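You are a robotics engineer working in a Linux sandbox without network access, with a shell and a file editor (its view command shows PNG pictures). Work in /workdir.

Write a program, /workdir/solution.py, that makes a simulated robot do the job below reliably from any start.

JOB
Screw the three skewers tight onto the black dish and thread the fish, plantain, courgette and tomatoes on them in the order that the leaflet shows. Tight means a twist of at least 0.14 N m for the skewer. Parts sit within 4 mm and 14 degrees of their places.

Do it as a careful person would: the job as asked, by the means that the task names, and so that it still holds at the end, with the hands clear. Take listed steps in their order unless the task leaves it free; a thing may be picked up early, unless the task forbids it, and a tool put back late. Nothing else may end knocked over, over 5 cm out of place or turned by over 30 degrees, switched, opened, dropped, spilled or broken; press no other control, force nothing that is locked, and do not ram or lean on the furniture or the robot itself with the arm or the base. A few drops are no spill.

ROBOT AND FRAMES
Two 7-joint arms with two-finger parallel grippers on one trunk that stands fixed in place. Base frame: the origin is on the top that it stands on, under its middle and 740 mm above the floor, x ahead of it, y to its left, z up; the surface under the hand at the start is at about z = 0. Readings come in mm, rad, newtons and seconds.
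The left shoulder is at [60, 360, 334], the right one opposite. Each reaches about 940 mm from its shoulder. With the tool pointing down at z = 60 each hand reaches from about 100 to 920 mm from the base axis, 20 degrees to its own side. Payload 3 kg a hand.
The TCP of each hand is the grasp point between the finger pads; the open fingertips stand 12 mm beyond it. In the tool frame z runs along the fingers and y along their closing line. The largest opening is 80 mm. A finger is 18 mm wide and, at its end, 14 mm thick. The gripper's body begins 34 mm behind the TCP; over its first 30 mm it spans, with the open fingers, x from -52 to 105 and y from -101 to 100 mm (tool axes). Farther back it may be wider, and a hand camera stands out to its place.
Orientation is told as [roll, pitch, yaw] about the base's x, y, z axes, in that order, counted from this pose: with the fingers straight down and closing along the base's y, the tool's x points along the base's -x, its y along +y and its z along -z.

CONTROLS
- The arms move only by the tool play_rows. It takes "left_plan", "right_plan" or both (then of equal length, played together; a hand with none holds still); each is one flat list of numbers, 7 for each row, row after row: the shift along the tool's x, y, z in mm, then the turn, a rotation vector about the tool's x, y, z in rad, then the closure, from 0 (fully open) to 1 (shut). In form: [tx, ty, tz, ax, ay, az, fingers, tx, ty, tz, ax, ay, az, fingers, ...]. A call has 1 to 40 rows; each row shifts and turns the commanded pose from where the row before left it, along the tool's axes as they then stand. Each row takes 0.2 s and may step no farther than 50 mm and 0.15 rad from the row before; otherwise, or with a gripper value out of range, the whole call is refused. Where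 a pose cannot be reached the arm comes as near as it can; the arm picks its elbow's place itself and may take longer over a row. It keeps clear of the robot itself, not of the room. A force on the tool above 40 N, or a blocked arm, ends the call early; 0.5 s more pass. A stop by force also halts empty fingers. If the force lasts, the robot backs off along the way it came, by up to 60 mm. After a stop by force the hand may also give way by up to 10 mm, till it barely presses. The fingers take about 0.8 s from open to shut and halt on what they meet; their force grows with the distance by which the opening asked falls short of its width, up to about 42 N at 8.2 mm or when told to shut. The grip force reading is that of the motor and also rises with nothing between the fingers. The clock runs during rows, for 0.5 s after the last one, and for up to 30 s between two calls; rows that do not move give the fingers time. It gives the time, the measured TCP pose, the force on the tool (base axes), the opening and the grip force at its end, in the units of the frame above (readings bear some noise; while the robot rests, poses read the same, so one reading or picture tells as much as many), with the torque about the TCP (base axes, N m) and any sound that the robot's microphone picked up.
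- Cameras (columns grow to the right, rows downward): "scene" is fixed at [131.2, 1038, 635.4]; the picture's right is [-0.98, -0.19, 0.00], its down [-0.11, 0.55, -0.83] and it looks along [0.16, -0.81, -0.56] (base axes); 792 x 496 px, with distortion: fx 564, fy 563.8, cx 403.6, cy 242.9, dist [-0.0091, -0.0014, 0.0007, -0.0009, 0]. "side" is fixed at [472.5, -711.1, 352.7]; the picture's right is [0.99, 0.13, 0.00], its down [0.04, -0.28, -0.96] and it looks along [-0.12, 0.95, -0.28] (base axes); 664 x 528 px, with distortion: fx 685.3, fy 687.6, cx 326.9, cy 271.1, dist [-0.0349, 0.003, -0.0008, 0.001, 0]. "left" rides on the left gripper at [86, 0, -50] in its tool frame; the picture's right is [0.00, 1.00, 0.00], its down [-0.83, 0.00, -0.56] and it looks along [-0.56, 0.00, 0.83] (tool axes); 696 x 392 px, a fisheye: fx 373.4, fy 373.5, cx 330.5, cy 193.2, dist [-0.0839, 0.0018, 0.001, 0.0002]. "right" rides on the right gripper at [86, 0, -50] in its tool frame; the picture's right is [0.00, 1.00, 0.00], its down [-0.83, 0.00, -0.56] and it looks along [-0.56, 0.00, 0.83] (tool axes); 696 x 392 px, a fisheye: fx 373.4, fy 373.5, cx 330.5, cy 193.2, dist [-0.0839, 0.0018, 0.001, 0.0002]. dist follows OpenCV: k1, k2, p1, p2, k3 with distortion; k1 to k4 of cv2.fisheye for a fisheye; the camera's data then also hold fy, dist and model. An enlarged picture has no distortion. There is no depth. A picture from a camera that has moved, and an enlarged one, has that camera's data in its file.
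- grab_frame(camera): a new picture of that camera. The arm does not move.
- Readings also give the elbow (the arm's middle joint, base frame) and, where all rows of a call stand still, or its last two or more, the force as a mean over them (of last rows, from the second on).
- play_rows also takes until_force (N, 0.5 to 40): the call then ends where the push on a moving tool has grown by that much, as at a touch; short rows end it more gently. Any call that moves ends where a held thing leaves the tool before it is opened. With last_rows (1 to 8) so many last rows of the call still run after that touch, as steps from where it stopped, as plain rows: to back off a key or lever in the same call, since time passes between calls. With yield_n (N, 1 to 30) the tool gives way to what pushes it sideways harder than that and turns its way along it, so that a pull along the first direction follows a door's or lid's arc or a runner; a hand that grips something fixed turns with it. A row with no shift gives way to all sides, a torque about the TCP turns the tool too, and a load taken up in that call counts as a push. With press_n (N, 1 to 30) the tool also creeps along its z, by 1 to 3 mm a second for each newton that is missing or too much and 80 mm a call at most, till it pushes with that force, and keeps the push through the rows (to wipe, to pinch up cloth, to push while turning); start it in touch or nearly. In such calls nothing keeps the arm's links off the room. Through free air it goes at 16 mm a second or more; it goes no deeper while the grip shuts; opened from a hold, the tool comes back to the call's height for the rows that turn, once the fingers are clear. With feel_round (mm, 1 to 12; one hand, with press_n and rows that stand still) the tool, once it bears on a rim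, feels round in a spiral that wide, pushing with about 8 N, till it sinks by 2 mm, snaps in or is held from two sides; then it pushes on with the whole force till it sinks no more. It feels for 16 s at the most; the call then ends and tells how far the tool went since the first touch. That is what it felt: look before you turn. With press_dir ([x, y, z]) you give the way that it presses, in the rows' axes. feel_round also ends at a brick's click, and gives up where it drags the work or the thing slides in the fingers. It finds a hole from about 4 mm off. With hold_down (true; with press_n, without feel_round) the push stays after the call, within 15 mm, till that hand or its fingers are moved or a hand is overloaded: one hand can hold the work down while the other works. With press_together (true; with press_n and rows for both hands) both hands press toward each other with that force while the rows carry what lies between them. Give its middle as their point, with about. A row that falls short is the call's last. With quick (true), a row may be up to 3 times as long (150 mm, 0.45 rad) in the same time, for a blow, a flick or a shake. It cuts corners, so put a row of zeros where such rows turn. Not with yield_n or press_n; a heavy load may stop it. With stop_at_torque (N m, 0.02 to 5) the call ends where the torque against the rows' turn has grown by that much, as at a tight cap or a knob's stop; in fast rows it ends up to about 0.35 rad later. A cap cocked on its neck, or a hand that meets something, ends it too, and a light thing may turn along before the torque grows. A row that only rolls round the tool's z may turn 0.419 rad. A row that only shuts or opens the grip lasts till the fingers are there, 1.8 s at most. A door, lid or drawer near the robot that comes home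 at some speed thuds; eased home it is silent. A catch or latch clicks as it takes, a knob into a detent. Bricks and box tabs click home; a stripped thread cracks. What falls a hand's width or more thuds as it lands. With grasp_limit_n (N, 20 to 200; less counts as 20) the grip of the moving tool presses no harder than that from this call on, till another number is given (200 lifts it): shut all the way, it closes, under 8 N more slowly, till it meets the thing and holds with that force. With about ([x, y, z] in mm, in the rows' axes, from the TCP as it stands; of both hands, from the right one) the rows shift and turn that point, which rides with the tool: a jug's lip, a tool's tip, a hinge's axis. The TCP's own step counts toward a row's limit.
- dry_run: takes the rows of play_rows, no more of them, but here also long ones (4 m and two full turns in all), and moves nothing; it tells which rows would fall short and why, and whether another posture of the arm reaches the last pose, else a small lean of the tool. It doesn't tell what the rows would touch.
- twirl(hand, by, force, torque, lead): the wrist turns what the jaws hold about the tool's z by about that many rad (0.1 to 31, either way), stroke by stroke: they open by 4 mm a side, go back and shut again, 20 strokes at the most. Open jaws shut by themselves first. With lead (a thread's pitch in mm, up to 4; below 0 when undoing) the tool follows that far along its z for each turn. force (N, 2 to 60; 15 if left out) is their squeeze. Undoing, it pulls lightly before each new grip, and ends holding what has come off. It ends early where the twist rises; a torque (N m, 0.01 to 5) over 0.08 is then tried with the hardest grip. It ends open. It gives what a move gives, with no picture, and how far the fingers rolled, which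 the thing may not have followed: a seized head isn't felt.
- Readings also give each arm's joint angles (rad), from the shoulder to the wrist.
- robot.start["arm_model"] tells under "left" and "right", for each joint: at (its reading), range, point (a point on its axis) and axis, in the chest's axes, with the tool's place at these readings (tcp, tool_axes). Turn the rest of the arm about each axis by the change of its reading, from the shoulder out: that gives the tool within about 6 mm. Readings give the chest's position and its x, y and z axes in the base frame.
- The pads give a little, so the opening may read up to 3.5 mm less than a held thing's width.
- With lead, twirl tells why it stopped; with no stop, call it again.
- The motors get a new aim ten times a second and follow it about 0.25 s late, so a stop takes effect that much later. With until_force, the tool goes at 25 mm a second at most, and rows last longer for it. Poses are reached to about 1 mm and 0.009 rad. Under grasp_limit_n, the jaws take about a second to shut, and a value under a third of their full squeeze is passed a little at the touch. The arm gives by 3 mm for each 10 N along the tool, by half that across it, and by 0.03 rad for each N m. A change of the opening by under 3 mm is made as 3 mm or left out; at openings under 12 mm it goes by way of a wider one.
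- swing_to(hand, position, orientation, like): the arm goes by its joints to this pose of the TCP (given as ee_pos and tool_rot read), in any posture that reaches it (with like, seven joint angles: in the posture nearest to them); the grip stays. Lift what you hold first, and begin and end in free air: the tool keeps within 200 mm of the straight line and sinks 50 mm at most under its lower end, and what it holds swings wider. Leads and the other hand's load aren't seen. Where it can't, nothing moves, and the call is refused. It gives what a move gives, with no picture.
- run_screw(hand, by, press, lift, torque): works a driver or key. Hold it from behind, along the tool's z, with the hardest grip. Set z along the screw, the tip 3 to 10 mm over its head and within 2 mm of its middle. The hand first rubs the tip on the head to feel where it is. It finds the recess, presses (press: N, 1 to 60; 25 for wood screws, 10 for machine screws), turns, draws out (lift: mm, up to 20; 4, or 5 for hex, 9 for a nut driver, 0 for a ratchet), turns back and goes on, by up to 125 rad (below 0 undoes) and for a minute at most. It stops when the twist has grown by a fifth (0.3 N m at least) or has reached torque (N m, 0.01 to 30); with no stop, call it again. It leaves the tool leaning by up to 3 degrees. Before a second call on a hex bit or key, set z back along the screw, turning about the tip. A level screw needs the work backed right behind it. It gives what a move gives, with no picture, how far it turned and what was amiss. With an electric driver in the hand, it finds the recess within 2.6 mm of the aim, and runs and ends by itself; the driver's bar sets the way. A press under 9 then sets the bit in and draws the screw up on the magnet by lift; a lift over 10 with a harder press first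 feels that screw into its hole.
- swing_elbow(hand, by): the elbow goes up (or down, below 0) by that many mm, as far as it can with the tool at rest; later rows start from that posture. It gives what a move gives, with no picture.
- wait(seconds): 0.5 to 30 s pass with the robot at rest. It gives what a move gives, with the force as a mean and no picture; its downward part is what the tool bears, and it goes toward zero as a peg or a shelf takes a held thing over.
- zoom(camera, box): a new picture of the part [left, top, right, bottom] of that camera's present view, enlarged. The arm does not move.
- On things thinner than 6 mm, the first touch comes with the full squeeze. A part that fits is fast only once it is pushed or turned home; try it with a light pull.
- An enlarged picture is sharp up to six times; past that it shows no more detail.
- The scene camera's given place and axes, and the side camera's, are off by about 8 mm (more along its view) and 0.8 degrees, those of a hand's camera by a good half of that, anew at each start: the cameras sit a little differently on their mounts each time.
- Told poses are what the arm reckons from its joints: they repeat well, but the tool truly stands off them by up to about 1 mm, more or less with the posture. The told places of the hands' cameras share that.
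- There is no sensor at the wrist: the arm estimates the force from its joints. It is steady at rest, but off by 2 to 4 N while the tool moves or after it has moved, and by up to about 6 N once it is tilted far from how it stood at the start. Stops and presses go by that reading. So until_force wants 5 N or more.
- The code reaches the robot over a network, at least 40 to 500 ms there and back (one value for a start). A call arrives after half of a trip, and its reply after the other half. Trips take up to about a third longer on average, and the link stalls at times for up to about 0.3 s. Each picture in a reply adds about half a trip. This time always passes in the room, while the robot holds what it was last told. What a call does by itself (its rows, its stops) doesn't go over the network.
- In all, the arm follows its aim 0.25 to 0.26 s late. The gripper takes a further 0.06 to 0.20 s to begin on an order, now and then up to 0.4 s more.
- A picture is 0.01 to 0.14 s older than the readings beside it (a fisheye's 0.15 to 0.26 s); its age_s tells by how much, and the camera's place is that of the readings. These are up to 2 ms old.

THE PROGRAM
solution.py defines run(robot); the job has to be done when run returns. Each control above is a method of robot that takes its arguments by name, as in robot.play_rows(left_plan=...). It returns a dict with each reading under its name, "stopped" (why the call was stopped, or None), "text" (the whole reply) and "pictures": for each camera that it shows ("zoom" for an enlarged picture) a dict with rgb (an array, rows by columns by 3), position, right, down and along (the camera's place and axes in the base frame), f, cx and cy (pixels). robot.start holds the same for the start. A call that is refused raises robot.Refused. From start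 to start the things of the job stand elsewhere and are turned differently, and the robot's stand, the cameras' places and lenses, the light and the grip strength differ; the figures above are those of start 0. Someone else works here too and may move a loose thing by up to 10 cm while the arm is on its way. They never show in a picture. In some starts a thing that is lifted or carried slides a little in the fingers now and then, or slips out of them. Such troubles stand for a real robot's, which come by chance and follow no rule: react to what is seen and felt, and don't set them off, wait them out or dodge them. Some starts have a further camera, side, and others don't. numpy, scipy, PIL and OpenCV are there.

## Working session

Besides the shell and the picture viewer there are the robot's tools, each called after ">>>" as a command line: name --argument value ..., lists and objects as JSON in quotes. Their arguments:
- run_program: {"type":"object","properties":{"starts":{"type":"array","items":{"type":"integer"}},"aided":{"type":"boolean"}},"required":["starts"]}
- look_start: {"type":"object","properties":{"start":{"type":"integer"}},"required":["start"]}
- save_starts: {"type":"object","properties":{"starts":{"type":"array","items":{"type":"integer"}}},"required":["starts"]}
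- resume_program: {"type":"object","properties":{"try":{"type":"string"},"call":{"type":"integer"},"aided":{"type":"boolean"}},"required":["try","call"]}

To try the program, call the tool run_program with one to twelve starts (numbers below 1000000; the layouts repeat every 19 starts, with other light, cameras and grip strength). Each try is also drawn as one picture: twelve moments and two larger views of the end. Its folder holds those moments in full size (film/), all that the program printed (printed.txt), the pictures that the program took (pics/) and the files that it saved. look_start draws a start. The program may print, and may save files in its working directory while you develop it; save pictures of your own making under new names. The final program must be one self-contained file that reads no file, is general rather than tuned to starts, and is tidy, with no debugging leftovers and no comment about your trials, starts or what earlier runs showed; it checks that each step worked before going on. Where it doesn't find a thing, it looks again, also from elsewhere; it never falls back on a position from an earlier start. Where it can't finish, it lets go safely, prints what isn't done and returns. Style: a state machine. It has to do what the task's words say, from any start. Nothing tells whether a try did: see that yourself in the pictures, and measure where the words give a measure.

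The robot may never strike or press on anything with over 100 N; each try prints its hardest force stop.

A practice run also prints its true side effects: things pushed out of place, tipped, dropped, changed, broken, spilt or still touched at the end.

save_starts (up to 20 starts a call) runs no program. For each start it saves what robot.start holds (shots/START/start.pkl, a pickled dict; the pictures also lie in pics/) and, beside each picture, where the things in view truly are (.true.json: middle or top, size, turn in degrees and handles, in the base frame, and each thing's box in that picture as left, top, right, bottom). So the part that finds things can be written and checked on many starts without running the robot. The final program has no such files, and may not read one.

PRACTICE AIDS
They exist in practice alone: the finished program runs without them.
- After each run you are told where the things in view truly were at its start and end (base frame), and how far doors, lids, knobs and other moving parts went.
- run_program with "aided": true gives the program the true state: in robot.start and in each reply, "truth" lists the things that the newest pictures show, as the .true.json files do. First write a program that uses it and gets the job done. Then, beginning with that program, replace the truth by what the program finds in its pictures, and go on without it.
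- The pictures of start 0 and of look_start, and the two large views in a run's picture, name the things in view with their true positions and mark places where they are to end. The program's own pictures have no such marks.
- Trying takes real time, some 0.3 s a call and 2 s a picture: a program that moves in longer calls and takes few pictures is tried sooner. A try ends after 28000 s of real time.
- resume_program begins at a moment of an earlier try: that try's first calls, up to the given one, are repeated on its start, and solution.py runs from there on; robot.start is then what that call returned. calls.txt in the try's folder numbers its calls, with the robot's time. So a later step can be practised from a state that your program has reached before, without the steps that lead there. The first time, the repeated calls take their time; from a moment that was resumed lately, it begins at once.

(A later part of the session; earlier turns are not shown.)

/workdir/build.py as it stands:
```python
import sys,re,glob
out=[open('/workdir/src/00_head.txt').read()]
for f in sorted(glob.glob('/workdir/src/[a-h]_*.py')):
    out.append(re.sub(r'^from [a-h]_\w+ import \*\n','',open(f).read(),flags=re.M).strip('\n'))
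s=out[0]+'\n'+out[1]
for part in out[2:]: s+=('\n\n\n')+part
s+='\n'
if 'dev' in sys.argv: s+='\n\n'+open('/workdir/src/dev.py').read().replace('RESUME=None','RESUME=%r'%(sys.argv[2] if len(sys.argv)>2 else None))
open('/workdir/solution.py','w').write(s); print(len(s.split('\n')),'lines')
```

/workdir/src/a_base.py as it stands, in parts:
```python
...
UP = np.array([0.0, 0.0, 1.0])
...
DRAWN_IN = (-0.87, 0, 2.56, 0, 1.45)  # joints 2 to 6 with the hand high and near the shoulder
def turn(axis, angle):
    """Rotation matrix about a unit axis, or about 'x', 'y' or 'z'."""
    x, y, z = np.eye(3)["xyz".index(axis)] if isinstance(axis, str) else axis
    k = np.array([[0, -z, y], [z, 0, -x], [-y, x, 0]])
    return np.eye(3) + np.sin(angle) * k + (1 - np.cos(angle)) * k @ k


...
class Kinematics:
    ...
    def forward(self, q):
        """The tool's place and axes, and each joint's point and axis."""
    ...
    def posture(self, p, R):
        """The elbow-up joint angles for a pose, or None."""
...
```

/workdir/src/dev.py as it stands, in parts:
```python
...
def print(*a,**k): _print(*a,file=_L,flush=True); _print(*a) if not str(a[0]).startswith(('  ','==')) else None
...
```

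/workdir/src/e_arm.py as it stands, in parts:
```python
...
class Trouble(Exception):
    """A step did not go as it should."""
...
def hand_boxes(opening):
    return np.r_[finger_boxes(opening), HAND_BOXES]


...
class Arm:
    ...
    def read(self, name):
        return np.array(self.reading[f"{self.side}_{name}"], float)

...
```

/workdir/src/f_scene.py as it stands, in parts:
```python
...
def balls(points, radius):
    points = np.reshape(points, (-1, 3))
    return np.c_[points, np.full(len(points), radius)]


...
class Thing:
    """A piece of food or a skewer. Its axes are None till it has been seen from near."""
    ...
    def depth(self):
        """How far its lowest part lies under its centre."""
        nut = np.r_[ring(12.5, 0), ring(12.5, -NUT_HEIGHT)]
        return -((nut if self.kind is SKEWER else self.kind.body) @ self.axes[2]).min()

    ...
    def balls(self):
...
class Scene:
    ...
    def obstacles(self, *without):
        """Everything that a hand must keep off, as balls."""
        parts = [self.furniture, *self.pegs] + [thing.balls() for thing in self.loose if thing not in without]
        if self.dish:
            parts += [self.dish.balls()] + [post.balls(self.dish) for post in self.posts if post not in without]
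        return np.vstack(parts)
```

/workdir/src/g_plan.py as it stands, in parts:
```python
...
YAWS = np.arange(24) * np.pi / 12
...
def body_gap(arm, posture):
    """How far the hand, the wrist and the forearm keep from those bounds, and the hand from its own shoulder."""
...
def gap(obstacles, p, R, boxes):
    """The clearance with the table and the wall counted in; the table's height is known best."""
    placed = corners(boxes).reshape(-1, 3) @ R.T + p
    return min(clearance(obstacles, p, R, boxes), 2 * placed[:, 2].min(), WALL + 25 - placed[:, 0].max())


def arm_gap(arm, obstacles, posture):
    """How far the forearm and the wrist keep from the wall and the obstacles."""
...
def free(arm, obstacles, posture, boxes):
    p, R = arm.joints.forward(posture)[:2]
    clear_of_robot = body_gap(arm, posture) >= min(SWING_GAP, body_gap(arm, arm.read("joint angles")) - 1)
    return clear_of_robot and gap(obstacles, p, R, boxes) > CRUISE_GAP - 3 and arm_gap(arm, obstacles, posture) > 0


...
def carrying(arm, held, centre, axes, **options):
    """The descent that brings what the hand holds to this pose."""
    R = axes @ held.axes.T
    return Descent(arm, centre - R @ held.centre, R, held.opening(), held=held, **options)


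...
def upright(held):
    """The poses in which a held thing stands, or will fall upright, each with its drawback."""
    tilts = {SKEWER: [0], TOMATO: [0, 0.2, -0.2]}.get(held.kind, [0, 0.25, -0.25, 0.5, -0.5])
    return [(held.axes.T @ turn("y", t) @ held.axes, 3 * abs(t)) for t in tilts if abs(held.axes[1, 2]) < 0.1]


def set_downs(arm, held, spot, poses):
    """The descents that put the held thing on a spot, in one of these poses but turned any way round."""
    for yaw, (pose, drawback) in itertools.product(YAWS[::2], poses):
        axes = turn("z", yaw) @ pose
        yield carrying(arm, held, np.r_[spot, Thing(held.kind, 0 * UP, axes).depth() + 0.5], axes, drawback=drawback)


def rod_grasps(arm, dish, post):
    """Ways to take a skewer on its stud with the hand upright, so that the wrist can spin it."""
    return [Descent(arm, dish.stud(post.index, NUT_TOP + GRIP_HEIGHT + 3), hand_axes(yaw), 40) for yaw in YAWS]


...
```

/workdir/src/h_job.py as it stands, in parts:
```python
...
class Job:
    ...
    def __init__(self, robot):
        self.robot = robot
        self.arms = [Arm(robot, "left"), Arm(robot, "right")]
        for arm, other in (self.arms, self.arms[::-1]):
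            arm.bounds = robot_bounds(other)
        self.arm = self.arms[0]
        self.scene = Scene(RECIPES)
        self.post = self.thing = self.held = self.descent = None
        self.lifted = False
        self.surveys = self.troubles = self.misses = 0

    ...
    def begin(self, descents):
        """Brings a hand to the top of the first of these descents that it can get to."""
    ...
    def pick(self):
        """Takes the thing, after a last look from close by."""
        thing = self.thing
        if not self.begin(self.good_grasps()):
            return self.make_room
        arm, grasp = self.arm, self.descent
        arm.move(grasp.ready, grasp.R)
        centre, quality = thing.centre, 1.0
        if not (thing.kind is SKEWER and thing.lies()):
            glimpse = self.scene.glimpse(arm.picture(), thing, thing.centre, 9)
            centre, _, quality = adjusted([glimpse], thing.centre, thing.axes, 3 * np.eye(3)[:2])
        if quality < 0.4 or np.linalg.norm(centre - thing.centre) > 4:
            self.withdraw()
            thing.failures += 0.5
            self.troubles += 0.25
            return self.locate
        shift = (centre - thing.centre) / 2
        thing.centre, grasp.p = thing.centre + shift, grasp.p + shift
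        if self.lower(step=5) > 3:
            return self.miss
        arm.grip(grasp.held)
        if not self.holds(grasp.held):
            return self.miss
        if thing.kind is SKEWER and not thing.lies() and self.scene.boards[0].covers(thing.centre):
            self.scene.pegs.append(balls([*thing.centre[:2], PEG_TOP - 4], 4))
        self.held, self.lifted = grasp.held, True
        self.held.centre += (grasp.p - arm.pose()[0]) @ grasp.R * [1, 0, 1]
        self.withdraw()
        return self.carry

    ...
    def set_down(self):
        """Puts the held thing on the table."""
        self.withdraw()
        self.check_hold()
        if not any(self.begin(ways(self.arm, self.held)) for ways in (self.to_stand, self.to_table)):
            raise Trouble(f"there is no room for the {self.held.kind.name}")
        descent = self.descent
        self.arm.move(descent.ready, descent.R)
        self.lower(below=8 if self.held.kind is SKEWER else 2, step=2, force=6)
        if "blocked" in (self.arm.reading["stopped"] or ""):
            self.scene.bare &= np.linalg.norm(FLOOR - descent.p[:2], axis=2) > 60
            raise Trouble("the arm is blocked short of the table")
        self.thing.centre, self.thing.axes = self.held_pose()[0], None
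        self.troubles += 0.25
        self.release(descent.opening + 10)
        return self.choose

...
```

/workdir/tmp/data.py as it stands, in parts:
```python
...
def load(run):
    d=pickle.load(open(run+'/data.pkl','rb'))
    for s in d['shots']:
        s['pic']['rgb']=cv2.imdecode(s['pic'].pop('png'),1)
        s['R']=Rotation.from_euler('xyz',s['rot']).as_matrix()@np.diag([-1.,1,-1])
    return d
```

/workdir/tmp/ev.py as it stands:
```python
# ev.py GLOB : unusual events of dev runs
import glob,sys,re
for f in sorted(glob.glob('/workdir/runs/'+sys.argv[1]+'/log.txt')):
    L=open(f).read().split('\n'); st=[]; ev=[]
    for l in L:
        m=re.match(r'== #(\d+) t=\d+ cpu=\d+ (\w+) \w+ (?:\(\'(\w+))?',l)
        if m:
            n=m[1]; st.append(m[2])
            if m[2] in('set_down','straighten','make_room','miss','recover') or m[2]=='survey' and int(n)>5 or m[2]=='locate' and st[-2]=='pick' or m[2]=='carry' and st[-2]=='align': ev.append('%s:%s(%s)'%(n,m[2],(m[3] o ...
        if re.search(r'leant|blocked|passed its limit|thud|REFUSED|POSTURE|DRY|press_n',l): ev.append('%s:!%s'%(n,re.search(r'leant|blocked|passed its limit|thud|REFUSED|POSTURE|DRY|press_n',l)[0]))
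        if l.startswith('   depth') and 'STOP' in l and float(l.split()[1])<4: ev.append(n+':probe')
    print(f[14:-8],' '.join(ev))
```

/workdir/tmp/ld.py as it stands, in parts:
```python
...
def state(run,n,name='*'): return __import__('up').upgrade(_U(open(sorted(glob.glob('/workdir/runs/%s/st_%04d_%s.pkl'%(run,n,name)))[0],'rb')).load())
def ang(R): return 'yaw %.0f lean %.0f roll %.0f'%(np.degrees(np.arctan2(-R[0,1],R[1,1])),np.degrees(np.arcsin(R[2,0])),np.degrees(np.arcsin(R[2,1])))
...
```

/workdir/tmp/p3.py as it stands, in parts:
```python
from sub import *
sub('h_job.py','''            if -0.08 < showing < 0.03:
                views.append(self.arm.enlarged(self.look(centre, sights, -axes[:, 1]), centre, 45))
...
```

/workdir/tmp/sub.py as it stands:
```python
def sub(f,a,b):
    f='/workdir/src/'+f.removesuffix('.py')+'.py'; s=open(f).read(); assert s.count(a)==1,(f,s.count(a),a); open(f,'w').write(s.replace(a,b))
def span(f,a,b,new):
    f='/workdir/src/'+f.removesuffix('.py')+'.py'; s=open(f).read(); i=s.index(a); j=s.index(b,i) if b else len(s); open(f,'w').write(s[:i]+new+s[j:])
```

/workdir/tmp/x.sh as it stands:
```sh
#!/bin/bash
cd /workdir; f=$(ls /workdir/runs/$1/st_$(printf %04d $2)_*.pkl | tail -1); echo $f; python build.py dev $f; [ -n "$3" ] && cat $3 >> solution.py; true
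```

```bash
cd /workdir; sed -n "338,364p" runs/064_start127/log.txt | cut -c1-200; sed -n "695,708p" runs/064_start127/calls.txt
```

```text
   dish [340.34 195.99   4.7 ] d [-0.13  0.06 -0.  ] q 0.68
== #674 t=1132 cpu=53 thread left ('courgette', array([ 362., -207.,    9.]), 0)
   #678 play_rows {'until_force': 6} [340.7, 270.2, 170.6] F [-2.9, 2.9, 4.5] Tz -0.12 op 41.3 15.7  
   depth 9.9 off [-0.8  0.5] 
   #679 play_rows {'until_force': 6} [340.6, 270.6, 134.3] F [-0.8, 2.3, 0.4] Tz 0.05 op 41.3 16.0  
   depth 46.2 off [-0.9  0.9] 
== #682 t=1145 cpu=53 inspect left ('courgette', array([ 362., -207.,    9.]), 0)
   inspect courgette [342.  270.4  92. ] d [1.1 0.9 1. ] tilt 0 yaw -90 q 0.89 || err [ 1.  -0.6  1. ] tilt 0 yaw 25.0
   TRUTH inspect [([341.0, 271.0, 91.0], 25.0, 0), ([341.0, 271.0, 70.0], -93.0, 0), ([340.0, 272.0, 47.0], 128.0, 0), ([340.0, 271.0, 91.0], 56.0, 0)]
== #686 t=1146 cpu=54 choose left ('courgette', array([ 362., -207.,    9.]), 0)
== #686 t=1146 cpu=54 locate left ('plantain', array([222., 343.,  18.]), 1)
   fit 2 [223.7 344.4   9.5] tilt 0 yaw -2 q 0.89 || err [ 1.7 -0.6 -1.5] tilt 0 yaw -75.0
   resting_pose plantain [224.  344.3  10.5] d [ 0.2 -0.1  0. ] tilt 0 yaw -3 q 0.86 || err [ 2.  -0.7 -0.5] tilt 0 yaw -75.0
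== #695 t=1157 cpu=54 pick left ('plantain', array([224., 344.,  11.]), 1)
   descent left [226. 343.  23.] yaw 57 lean 44 roll 10 (array([-9. , -0. ,  9.5]), array([ 0.7 ,  0.17, -0.7 ]))
   pick plantain [222.8 344.8  10.5] d [-1.1  0.6  0. ] tilt 0 yaw -3 q 0.89 || err [ 0.8 -0.2 -0.5] tilt 0 yaw -75.0
   #702 play_rows {'until_force': 8} [224.9, 344.3, 23.4] F [-1.3, 0.0, 0.3] Tz -0.05 op 58.8 0.1  
   #703 play_rows {'grasp_limit_n': 20} [225.0, 344.4, 23.3] F [-1.3, 0.0, 0.3] Tz -0.04 op 41.1 17.8  
== #705 t=1175 cpu=58 carry left ('plantain', array([223., 345.,  11.]), 1)
   no descent
== #705 t=1175 cpu=58 set_down left ('plantain', array([223., 345.,  11.]), 1)
   no descent
   no descent
set_down: there is no room for the plantain
== #705 t=1175 cpu=58 recover left ('plantain', array([223., 345.,  11.]), 1)
== #706 t=1176 cpu=58 carry left ('plantain', array([223., 345.,  11.]), 1)
   no descent
695 1157.0 s zoom
696 1161.7 s play_rows
697 1163.8 s swing_to
698 1163.9 s dry_run
699 1165.7 s play_rows
700 1166.8 s wait
701 1166.8 s grab_frame
702 1169.6 s play_rows
703 1171.6 s play_rows
704 1173.0 s play_rows
705 1174.8 s play_rows
706 1176.0 s wait
707 1177.2 s wait
708 1178.4 s wait
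```

```bash
cd /workdir/tmp; export OMP_NUM_THREADS=1; cat > q.py <<'EOF'
from ld import *
j=state('064_start127',705,'set_down'); arm=j.arm; held=j.held
print(arm.aim[0],ang(arm.aim[1]),held.centre,held.axes.round(2),j.thing.axes.round(2))
O=j.scene.obstacles(j.thing)
for w in (j.to_stand,j.to_table):
    L=list(itertools.islice(w(arm,held),30)); print(w.__name__,len(L),[(d.p.round(),ang(d.R)) for d in L[:10]])
q0=arm.read('joint angles'); print(q0,'body',body_gap(arm,q0))
boxes=hand_boxes(80); load=held.balls()[:,:3]; boxes=np.r_[boxes,[[load.min(0)-5,load.max(0)+5]]]
p,R=arm.joints.forward(q0)[:2]; print('gap',gap(O,p,R,boxes),'arm',arm_gap(arm,O,q0))
for d in L[:8]:
    goal=arm.joints.posture(d.top,d.R)
    drawn_in = [np.r_[a, DRAWN_IN, b] for a, b in np.linspace(q0, goal, 3)[:, [0, 6]]]
    print(goal.round(2))
    for stops in ([goal], [drawn_in[1], goal], [drawn_in[0], goal]):
        way = np.vstack([np.linspace(a, b, 9)[1:] for a, b in zip([q0, *stops], stops)])
        print('  ',[(i,round(body_gap(arm,q)),round(gap(O,*arm.joints.forward(q)[:2],boxes)),round(arm_gap(arm,O,q))) for i,q in enumerate(way) if not free(arm,O,q,boxes)])
EOF
python q.py 2>&1 | cut -c1-400
```

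```text
[247.89 367.13 235.  ] yaw 57 lean 44 roll 10 [-8.56 -0.    9.62] [[-0.25 -0.67  0.7 ]
 [-0.85  0.49  0.17]
 [-0.46 -0.55 -0.7 ]] [[ 1.    0.05  0.  ]
 [-0.05  1.   -0.  ]
 [-0.    0.    1.  ]]
to_stand 0 []
to_table 0 []
[-0.36 -0.52 -0.02  2.87  0.3   1.54  0.57] body 55.989651477161885
gap 25.0 arm 255.2440469647276
```

```bash
cd /workdir/tmp; export OMP_NUM_THREADS=1; cat up.py; cat > p4.py <<'EOF'
from sub import *
sub('g_plan.py','for t in tilts if abs(held.axes[1, 2]) < 0.1]','for t in tilts if abs(held.axes[1, 2]) < 0.2]')
span('g_plan.py','    for yaw, (pose, drawback) in itertools.product(YAWS[::2], poses):','def rod_grasps','''    for yaw, (pose, drawback), spare in itertools.product(YAWS[::2], poses, (0.5, 3.5)):
        axes = turn("z", yaw) @ pose
        centre = np.r_[spot, Thing(held.kind, 0 * UP, axes).depth() + spare]
        yield carrying(arm, held, centre, axes, drawback=drawback + spare)


''')
sub('h_job.py','self.post = self.thing = self.held = self.descent = None','self.post = self.thing = self.held = self.grasp = self.descent = None')
sub('h_job.py','self.held, self.lifted = grasp.held, True','self.grasp, self.held, self.lifted = grasp, grasp.held, True')
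sub('h_job.py','"""Puts the held thing on the table."""','"""Puts the held thing on the table or, failing that, back where it was taken."""')
sub('h_job.py','''            raise Trouble(f"there is no room for the {self.held.kind.name}")
''','''            self.thing.missed.append(self.grasp.R[:, 1])
            self.thing.failures += 1
            if not self.begin([self.grasp]):
                raise Trouble(f"there is no room for the {self.held.kind.name}")
''')
EOF
python p4.py; python q.py 2>&1 | head -8 | cut -c1-400
```

```text
def upgrade(j):
    import numpy as np
    from scipy import ndimage
    sc=j.scene
    if not hasattr(sc,'unconfirmed'):
        sc.unconfirmed=[]; sc.table=ndimage.binary_erosion(sc.table&~sc.leaflet,iterations=4,border_value=1)
    return j
_old=upgrade
def upgrade(j):
    _old(j)
    for t in j.scene.loose+[j.thing]*bool(j.thing): t.__dict__.setdefault('missed',[])
    for p in j.scene.posts: p.__dict__.setdefault('failures',0)
    j.__dict__.setdefault('lifted',False)
    return j
_old2=upgrade
def upgrade(j):
    _old2(j)
    import sys, numpy as np; j.scene.__dict__.setdefault('pegs',[])
    G=type(j).__init__.__globals__
    for a in j.arms: a.parking=[(np.multiply(p,[1,a.outward,1]),G['hand_axes'](a.outward*1.3,0.2)) for p in G['PARKING_PLACES']]
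    for a,o in (j.arms,j.arms[::-1]): a.bounds=G['robot_bounds'](o)
    return j
_old3=upgrade
def upgrade(j):
    _old3(j)
    for p in j.scene.posts: p.__dict__.setdefault('crooked',[])
    return j
[247.89 367.13 235.  ] yaw 57 lean 44 roll 10 [-8.56 -0.    9.62] [[-0.25 -0.67  0.7 ]
 [-0.85  0.49  0.17]
 [-0.46 -0.55 -0.7 ]] [[ 1.    0.05  0.  ]
 [-0.05  1.   -0.  ]
 [-0.    0.    1.  ]]
to_stand 30 [(array([547., -69.,  28.]), 'yaw -120 lean 30 roll 10'), (array([546., -70.,  28.]), 'yaw -90 lean 30 roll 10'), (array([545., -71.,  28.]), 'yaw -60 lean 30 roll 10'), (array([547., -75.,  28.]), 'yaw 30 lean 30 roll 10'), (array([549., -66.,  30.]), 'yaw -120 lean 16 roll 10'), (array([549., -75.,  28.]), 'yaw 60 lean 30 roll 10'), (array([546., -66.,  30.]), 'yaw -90 lean 16 roll 1
to_table 23 [(array([546., -73.,  27.]), 'yaw -93 lean 44 roll 10'), (array([546., -71.,  27.]), 'yaw -123 lean 44 roll 10'), (array([ 442., -253.,   27.]), 'yaw 57 lean 44 roll 10'), (array([ 438., -251.,   27.]), 'yaw -123 lean 44 roll 10'), (array([ 442., -254.,   27.]), 'yaw 27 lean 44 roll 10'), (array([ 442., -251.,   27.]), 'yaw 87 lean 44 roll 10'), (array([ 438., -250.,   27.]), 'yaw -153
[-0.36 -0.52 -0.02  2.87  0.3   1.54  0.57] body 55.989651477161885
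```

```bash
cd /workdir; cat >> tmp/up.py <<'EOF'
_old4=upgrade
def upgrade(j):
    _old4(j); j.__dict__.setdefault('grasp',None)
    return j
EOF
ls runs/064_start127/st_0705*; tmp/x.sh 064_start127 705
```

```text
runs/064_start127/st_0705_carry.pkl
runs/064_start127/st_0705_recover.pkl
runs/064_start127/st_0705_set_down.pkl
/workdir/runs/064_start127/st_0705_set_down.pkl
2180 lines
```

>>> resume_program --try "064_start127" --call 705 --aided true

```text
start 127: the program ran to its end; ended at 1503 s after 243 calls; force stops 0; side effects: none; picture: runs/065_start127/film.png
truly, at the start (base frame, mm): skewer dish middle [335.0, 188.0, 15.0], turned -90.0 degrees; plantain slice middle [222.0, 345.0, 11.0], turned -75.0 degrees; fish chunk middle [225.0, 266.0, 13.0], turned 64.0 degrees; courgette slice middle [371.0, -35.0, 21.0], turned 136.0 degrees; cherry tomato middle [524.0, 79.0, 14.0], turned 117.0 degrees; courgette slice middle [361.0, -207.0, 9.0], turned 90.0 degrees; cherry tomato middle [190.0, -21.0, 14.0], turned -114.0 degrees; plantain slice middle [187.0, 417.0, 11.0], turned 112.0 degrees; fish chunk middle [422.0, 353.0, 18.0], turned -168.0 degrees; fish chunk middle [494.0, 502.0, 19.0], turned 7.0 degrees; courgette slice middle [448.0, 285.0, 9.0], turned 139.0 degrees; cherry tomato middle [185.0, -165.0, 14.0], turned 172.0 degrees; plantain slice middle [203.0, 567.0, 11.0], turned 116.0 degrees; skewer middle [280.0, -145.0, 85.0], turned -90.0 degrees; skewer middle [355.0, -145.0, 85.0], turned -90.0 degrees; skewer middle [430.0, -145.0, 85.0], turned -90.0 degrees
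truly, at the end (base frame, mm): skewer dish middle [339.0, 184.0, 15.0], turned -91.0 degrees; plantain slice middle [340.0, 196.0, 92.0], turned 127.0 degrees; fish chunk middle [339.0, 196.0, 115.0], turned -99.0 degrees; courgette slice middle [339.0, 196.0, 45.0], turned 155.0 degrees; cherry tomato middle [340.0, 196.0, 67.0], turned 112.0 degrees; courgette slice middle [341.0, 271.0, 91.0], turned 25.0 degrees; cherry tomato middle [340.0, 271.0, 113.0], turned -46.0 degrees; plantain slice middle [337.0, 122.0, 117.0], turned -23.0 degrees; fish chunk middle [337.0, 122.0, 49.0], turned -92.0 degrees; fish chunk middle [341.0, 271.0, 70.0], turned -93.0 degrees; courgette slice middle [338.0, 122.0, 70.0], turned 107.0 degrees; cherry tomato middle [338.0, 121.0, 92.0], turned -146.0 degrees; plantain slice middle [340.0, 272.0, 47.0], turned 128.0 degrees; skewer middle [339.0, 196.0, 91.0], turned -63.0 degrees; skewer middle [340.0, 271.0, 91.0], turned 56.0 degrees; skewer middle [338.0, 121.0, 91.0], turned -77.0 degrees
pick: stopped in row 1 (right hand): the held thing left the tool; the commanded pose is now the measured one
inspect: the plantain is not on its post
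```

```bash
cd /workdir; ls runs/065_start127 | grep -v "^st_"; du -sh runs; df -h . | tail -1; python build.py dev
```

```text
calls.txt
film
film.png
log.txt
pics
printed.txt
shots.pkl
solution.py
15G	runs
/dev/vda        252G   17G   65G  21% /
2180 lines
```

>>> run_program --starts '[128,129,130,131,132,133]' --aided true

```text
start 128: the program ran to its end; ended at 1344 s after 821 calls; force stops 0; side effects: none; picture: runs/066_start128/film.png
truly, at the start (base frame, mm): skewer dish middle [308.0, -52.0, 15.0], turned -73.0 degrees; plantain slice middle [189.0, 312.0, 11.0], turned 77.0 degrees; fish chunk middle [405.0, 272.0, 25.0], turned 7.0 degrees; courgette slice middle [191.0, -244.0, 9.0], turned 18.0 degrees; cherry tomato middle [353.0, -474.0, 14.0], turned 34.0 degrees; courgette slice middle [192.0, -427.0, 9.0], turned -162.0 degrees; cherry tomato middle [442.0, -6.0, 14.0], turned -52.0 degrees; plantain slice middle [496.0, 224.0, 16.0], turned -91.0 degrees; fish chunk middle [185.0, 137.0, 13.0], turned 109.0 degrees; fish chunk middle [328.0, 358.0, 13.0], turned -37.0 degrees; courgette slice middle [526.0, -19.0, 9.0], turned 120.0 degrees; cherry tomato middle [511.0, -343.0, 14.0], turned 69.0 degrees; plantain slice middle [338.0, 189.0, 23.0], turned 134.0 degrees; skewer middle [280.0, -395.0, 85.0], turned -90.0 degrees; skewer middle [355.0, -395.0, 85.0], turned -90.0 degrees; skewer middle [430.0, -395.0, 85.0], turned -90.0 degrees
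truly, at the end (base frame, mm): skewer dish middle [308.0, -50.0, 15.0], turned -74.0 degrees; plantain slice middle [325.0, -110.0, 117.0], turned 0.0 degrees; fish chunk middle [284.0, 34.0, 70.0], turned -76.0 degrees; courgette slice middle [325.0, -111.0, 70.0], turned -114.0 degrees; cherry tomato middle [284.0, 33.0, 113.0], turned 163.0 degrees; courgette slice middle [284.0, 34.0, 91.0], turned 50.0 degrees; cherry tomato middle [305.0, -38.0, 67.0], turned -52.0 degrees; plantain slice middle [305.0, -39.0, 92.0], turned 71.0 degrees; fish chunk middle [326.0, -109.0, 49.0], turned -69.0 degrees; fish chunk middle [305.0, -38.0, 115.0], turned -76.0 degrees; courgette slice middle [305.0, -38.0, 45.0], turned 132.0 degrees; cherry tomato middle [325.0, -111.0, 92.0], turned 113.0 degrees; plantain slice middle [284.0, 34.0, 47.0], turned 136.0 degrees; skewer middle [326.0, -110.0, 91.0], turned -85.0 degrees; skewer middle [284.0, 34.0, 91.0], turned -25.0 degrees; skewer middle [305.0, -38.0, 91.0], turned -32.0 degrees

start 129: the program ran to its end; ended at 1476 s after 859 calls; force stops 0; side effects: none; picture: runs/066_start129/film.png
truly, at the start (base frame, mm): skewer dish middle [335.0, 88.0, 15.0], turned -90.0 degrees; plantain slice middle [202.0, 454.0, 11.0], turned -113.0 degrees; fish chunk middle [493.0, 295.0, 18.0], turned -176.0 degrees; courgette slice middle [441.0, 162.0, 9.0], turned -155.0 degrees; cherry tomato middle [472.0, 35.0, 14.0], turned -145.0 degrees; courgette slice middle [307.0, -146.0, 21.0], turned 166.0 degrees; cherry tomato middle [206.0, 35.0, 14.0], turned -80.0 degrees; plantain slice middle [212.0, 157.0, 11.0], turned -127.0 degrees; fish chunk middle [236.0, 348.0, 25.0], turned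 33.0 degrees; fish chunk middle [313.0, 331.0, 25.0], turned -26.0 degrees; courgette slice middle [178.0, -232.0, 9.0], turned -117.0 degrees; cherry tomato middle [194.0, -35.0, 14.0], turned 32.0 degrees; plantain slice middle [318.0, 394.0, 23.0], turned 177.0 degrees; skewer middle [305.0, -262.0, 85.0], turned -101.0 degrees; skewer middle [378.0, -277.0, 85.0], turned -101.0 degrees; skewer middle [452.0, -292.0, 85.0], turned -101.0 degrees
truly, at the end (base frame, mm): skewer dish middle [334.0, 86.0, 15.0], turned -90.0 degrees; plantain slice middle [334.0, 24.0, 117.0], turned 54.0 degrees; fish chunk middle [333.0, 23.0, 49.0], turned -92.0 degrees; courgette slice middle [335.0, 98.0, 45.0], turned -122.0 degrees; cherry tomato middle [335.0, 98.0, 67.0], turned -179.0 degrees; courgette slice middle [333.0, 23.0, 70.0], turned 177.0 degrees; cherry tomato middle [334.0, 23.0, 92.0], turned -68.0 degrees; plantain slice middle [334.0, 172.0, 47.0], turned 56.0 degrees; fish chunk middle [333.0, 98.0, 115.0], turned -85.0 degrees; fish chunk middle [334.0, 172.0, 70.0], turned -97.0 degrees; courgette slice middle [334.0, 174.0, 91.0], turned -168.0 degrees; cherry tomato middle [334.0, 172.0, 113.0], turned 66.0 degrees; plantain slice middle [335.0, 98.0, 92.0], turned 126.0 degrees; skewer middle [334.0, 23.0, 91.0], turned -178.0 degrees; skewer middle [334.0, 173.0, 91.0], turned -57.0 degrees; skewer middle [334.0, 98.0, 91.0], turned -57.0 degrees
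pick: stopped in row 1 (left hand): the held thing left the tool; the commanded pose is now the measured one

start 130: the program ran to its end; ended at 1268 s after 874 calls; force stops 0; side effects: none; picture: runs/066_start130/film.png
truly, at the start (base frame, mm): skewer dish middle [377.0, 2.0, 15.0], turned -88.0 degrees; plantain slice middle [329.0, 234.0, 23.0], turned 174.0 degrees; fish chunk middle [481.0, 71.0, 13.0], turned 177.0 degrees; courgette slice middle [516.0, -331.0, 9.0], turned 167.0 degrees; cherry tomato middle [207.0, -205.0, 14.0], turned 111.0 degrees; courgette slice middle [463.0, -433.0, 9.0], turned -108.0 degrees; cherry tomato middle [500.0, -184.0, 14.0], turned -174.0 degrees; plantain slice middle [181.0, 88.0, 11.0], turned -6.0 degrees; fish chunk middle [223.0, 169.0, 25.0], turned 141.0 degrees; fish chunk middle [451.0, 186.0, 13.0], turned -119.0 degrees; courgette slice middle [443.0, -174.0, 21.0], turned -4.0 degrees; cherry tomato middle [352.0, -200.0, 26.0], turned 17.0 degrees; plantain slice middle [439.0, 252.0, 18.0], turned 62.0 degrees; skewer middle [280.0, -345.0, 85.0], turned -90.0 degrees; skewer middle [355.0, -345.0, 85.0], turned -90.0 degrees; skewer middle [430.0, -345.0, 85.0], turned -90.0 degrees
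truly, at the end (base frame, mm): skewer dish middle [377.0, 3.0, 15.0], turned -88.0 degrees; plantain slice middle [379.0, -59.0, 117.0], turned 127.0 degrees; fish chunk middle [379.0, -61.0, 49.0], turned -93.0 degrees; courgette slice middle [375.0, 90.0, 91.0], turned -133.0 degrees; cherry tomato middle [377.0, 15.0, 67.0], turned 58.0 degrees; courgette slice middle [378.0, -60.0, 70.0], turned -5.0 degrees; cherry tomato middle [379.0, -60.0, 92.0], turned -141.0 degrees; plantain slice middle [374.0, 89.0, 47.0], turned -14.0 degrees; fish chunk middle [377.0, 15.0, 115.0], turned 92.0 degrees; fish chunk middle [375.0, 90.0, 70.0], turned -90.0 degrees; courgette slice middle [376.0, 15.0, 45.0], turned 39.0 degrees; cherry tomato middle [374.0, 90.0, 113.0], turned 42.0 degrees; plantain slice middle [377.0, 16.0, 92.0], turned -11.0 degrees; skewer middle [379.0, -60.0, 91.0], turned -127.0 degrees; skewer middle [374.0, 90.0, 91.0], turned 82.0 degrees; skewer middle [377.0, 15.0, 91.0], turned -24.0 degrees
inspect: the fish is not on its post

start 131: the program ran to its end; ended at 1712 s after 845 calls; force stops 0; side effects: none; picture: runs/066_start131/film.png
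truly, at the start (base frame, mm): skewer dish middle [335.0, -212.0, 15.0], turned -90.0 degrees; plantain slice middle [161.0, 11.0, 23.0], turned -147.0 degrees; fish chunk middle [126.0, 170.0, 25.0], turned 149.0 degrees; courgette slice middle [473.0, -622.0, 9.0], turned 63.0 degrees; cherry tomato middle [177.0, -204.0, 14.0], turned 134.0 degrees; courgette slice middle [400.0, -631.0, 9.0], turned 146.0 degrees; cherry tomato middle [238.0, -244.0, 14.0], turned 176.0 degrees; plantain slice middle [378.0, 96.0, 18.0], turned -88.0 degrees; fish chunk middle [443.0, -97.0, 13.0], turned -110.0 degrees; fish chunk middle [260.0, 223.0, 19.0], turned 152.0 degrees; courgette slice middle [154.0, -569.0, 16.0], turned 99.0 degrees; cherry tomato middle [516.0, -206.0, 14.0], turned -72.0 degrees; plantain slice middle [439.0, -169.0, 11.0], turned -63.0 degrees; skewer middle [213.0, -538.0, 85.0], turned -89.0 degrees; skewer middle [288.0, -537.0, 85.0], turned -89.0 degrees; skewer middle [363.0, -537.0, 85.0], turned -89.0 degrees
truly, at the end (base frame, mm): skewer dish middle [338.0, -212.0, 15.0], turned -91.0 degrees; plantain slice middle [337.0, -274.0, 117.0], turned 125.0 degrees; fish chunk middle [338.0, -200.0, 115.0], turned -91.0 degrees; courgette slice middle [337.0, -275.0, 70.0], turned -133.0 degrees; cherry tomato middle [340.0, -125.0, 113.0], turned 140.0 degrees; courgette slice middle [339.0, -199.0, 45.0], turned -155.0 degrees; cherry tomato middle [337.0, -275.0, 92.0], turned 162.0 degrees; plantain slice middle [339.0, -200.0, 92.0], turned 125.0 degrees; fish chunk middle [337.0, -275.0, 49.0], turned -95.0 degrees; fish chunk middle [340.0, -124.0, 70.0], turned -97.0 degrees; courgette slice middle [340.0, -124.0, 91.0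], turned -135.0 degrees; cherry tomato middle [338.0, -200.0, 67.0], turned -60.0 degrees; plantain slice middle [340.0, -125.0, 47.0], turned 57.0 degrees; skewer middle [337.0, -274.0, 91.0], turned -46.0 degrees; skewer middle [340.0, -125.0, 91.0], turned 0.0 degrees; skewer middle [338.0, -200.0, 91.0], turned -28.0 degrees

start 132: the program ran to its end; ended at 1794 s after 1010 calls; force stops 0; side effects: none; picture: runs/066_start132/film.png
truly, at the start (base frame, mm): skewer dish middle [325.0, 82.0, 15.0], turned 2.0 degrees; plantain slice middle [251.0, 294.0, 18.0], turned -81.0 degrees; fish chunk middle [194.0, 347.0, 13.0], turned -104.0 degrees; courgette slice middle [193.0, -63.0, 9.0], turned -37.0 degrees; cherry tomato middle [198.0, -207.0, 14.0], turned 11.0 degrees; courgette slice middle [354.0, -37.0, 21.0], turned 127.0 degrees; cherry tomato middle [592.0, -169.0, 14.0], turned -63.0 degrees; plantain slice middle [306.0, 218.0, 11.0], turned 145.0 degrees; fish chunk middle [268.0, 437.0, 25.0], turned 110.0 degrees; fish chunk middle [493.0, 287.0, 17.0], turned -3.0 degrees; courgette slice middle [413.0, -333.0, 9.0], turned 1.0 degrees; cherry tomato middle [508.0, -306.0, 14.0], turned 58.0 degrees; plantain slice middle [336.0, 501.0, 23.0], turned 102.0 degrees; skewer middle [341.0, -212.0, 85.0], turned -89.0 degrees; skewer middle [416.0, -210.0, 85.0], turned -89.0 degrees; skewer middle [491.0, -209.0, 85.0], turned -89.0 degrees
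truly, at the end (base frame, mm): skewer dish middle [325.0, 82.0, 15.0], turned 1.0 degrees; plantain slice middle [388.0, 83.0, 117.0], turned -144.0 degrees; fish chunk middle [312.0, 82.0, 115.0], turned 1.0 degrees; courgette slice middle [388.0, 82.0, 70.0], turned -14.0 degrees; cherry tomato middle [313.0, 82.0, 67.0], turned -67.0 degrees; courgette slice middle [313.0, 83.0, 45.0], turned 139.0 degrees; cherry tomato middle [389.0, 83.0, 92.0], turned -23.0 degrees; plantain slice middle [238.0, 82.0, 47.0], turned 72.0 degrees; fish chunk middle [388.0, 83.0, 49.0], turned 0.0 degrees; fish chunk middle [239.0, 81.0, 70.0], turned -179.0 degrees; courgette slice middle [239.0, 82.0, 91.0], turned 61.0 degrees; cherry tomato middle [238.0, 81.0, 113.0], turned 118.0 degrees; plantain slice middle [313.0, 83.0, 92.0], turned 71.0 degrees; skewer middle [313.0, 82.0, 91.0], turned -75.0 degrees; skewer middle [238.0, 81.0, 91.0], turned -61.0 degrees; skewer middle [388.0, 83.0, 91.0], turned -56.0 degrees
pick: stopped in row 4 (right hand): the held thing left the tool; the commanded pose is now the measured one
carry: the fish has slipped out of the fingers
inspect: the fish is not on its post

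start 133: the program ran to its end; ended at 1733 s after 996 calls; force stops 0; side effects: none; picture: runs/066_start133/film.png
truly, at the start (base frame, mm): skewer dish middle [351.0, 189.0, 15.0], turned -87.0 degrees; plantain slice middle [210.0, 182.0, 11.0], turned -19.0 degrees; fish chunk middle [332.0, 566.0, 25.0], turned -36.0 degrees; courgette slice middle [547.0, -141.0, 9.0], turned 56.0 degrees; cherry tomato middle [177.0, -16.0, 14.0], turned -35.0 degrees; courgette slice middle [250.0, -138.0, 9.0], turned 88.0 degrees; cherry tomato middle [476.0, 126.0, 14.0], turned -15.0 degrees; plantain slice middle [180.0, 246.0, 11.0], turned 16.0 degrees; fish chunk middle [225.0, 442.0, 25.0], turned -53.0 degrees; fish chunk middle [210.0, 583.0, 25.0], turned -78.0 degrees; courgette slice middle [516.0, 60.0, 9.0], turned 60.0 degrees; cherry tomato middle [455.0, 185.0, 14.0], turned 117.0 degrees; plantain slice middle [388.0, 398.0, 23.0], turned -11.0 degrees; skewer middle [322.0, -184.0, 85.0], turned -85.0 degrees; skewer middle [396.0, -178.0, 85.0], turned -85.0 degrees; skewer middle [471.0, -172.0, 85.0], turned -85.0 degrees
truly, at the end (base frame, mm): skewer dish middle [350.0, 188.0, 15.0], turned -88.0 degrees; plantain slice middle [349.0, 200.0, 92.0], turned -12.0 degrees; fish chunk middle [346.0, 275.0, 70.0], turned -89.0 degrees; courgette slice middle [346.0, 275.0, 91.0], turned 101.0 degrees; cherry tomato middle [347.0, 275.0, 113.0], turned 55.0 degrees; courgette slice middle [353.0, 126.0, 70.0], turned 43.0 degrees; cherry tomato middle [353.0, 126.0, 92.0], turned -30.0 degrees; plantain slice middle [353.0, 125.0, 117.0], turned -8.0 degrees; fish chunk middle [350.0, 201.0, 115.0], turned -88.0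 degrees; fish chunk middle [353.0, 125.0, 49.0], turned -86.0 degrees; courgette slice middle [349.0, 200.0, 45.0], turned 54.0 degrees; cherry tomato middle [349.0, 200.0, 67.0], turned 114.0 degrees; plantain slice middle [347.0, 275.0, 47.0], turned -91.0 degrees; skewer middle [350.0, 200.0, 91.0], turned -54.0 degrees; skewer middle [347.0, 275.0, 91.0], turned 59.0 degrees; skewer middle [353.0, 125.0, 91.0], turned -57.0 degrees
carry: the skewer has slipped out of the fingers
inspect: the skewer is not on its post
pick: stopped in row 4 (right hand): the held thing left the tool; the commanded pose is now the measured one
inspect: the skewer is not on its post
align: the fish has slipped out of the fingers
inspect: the fish is not on its post
```

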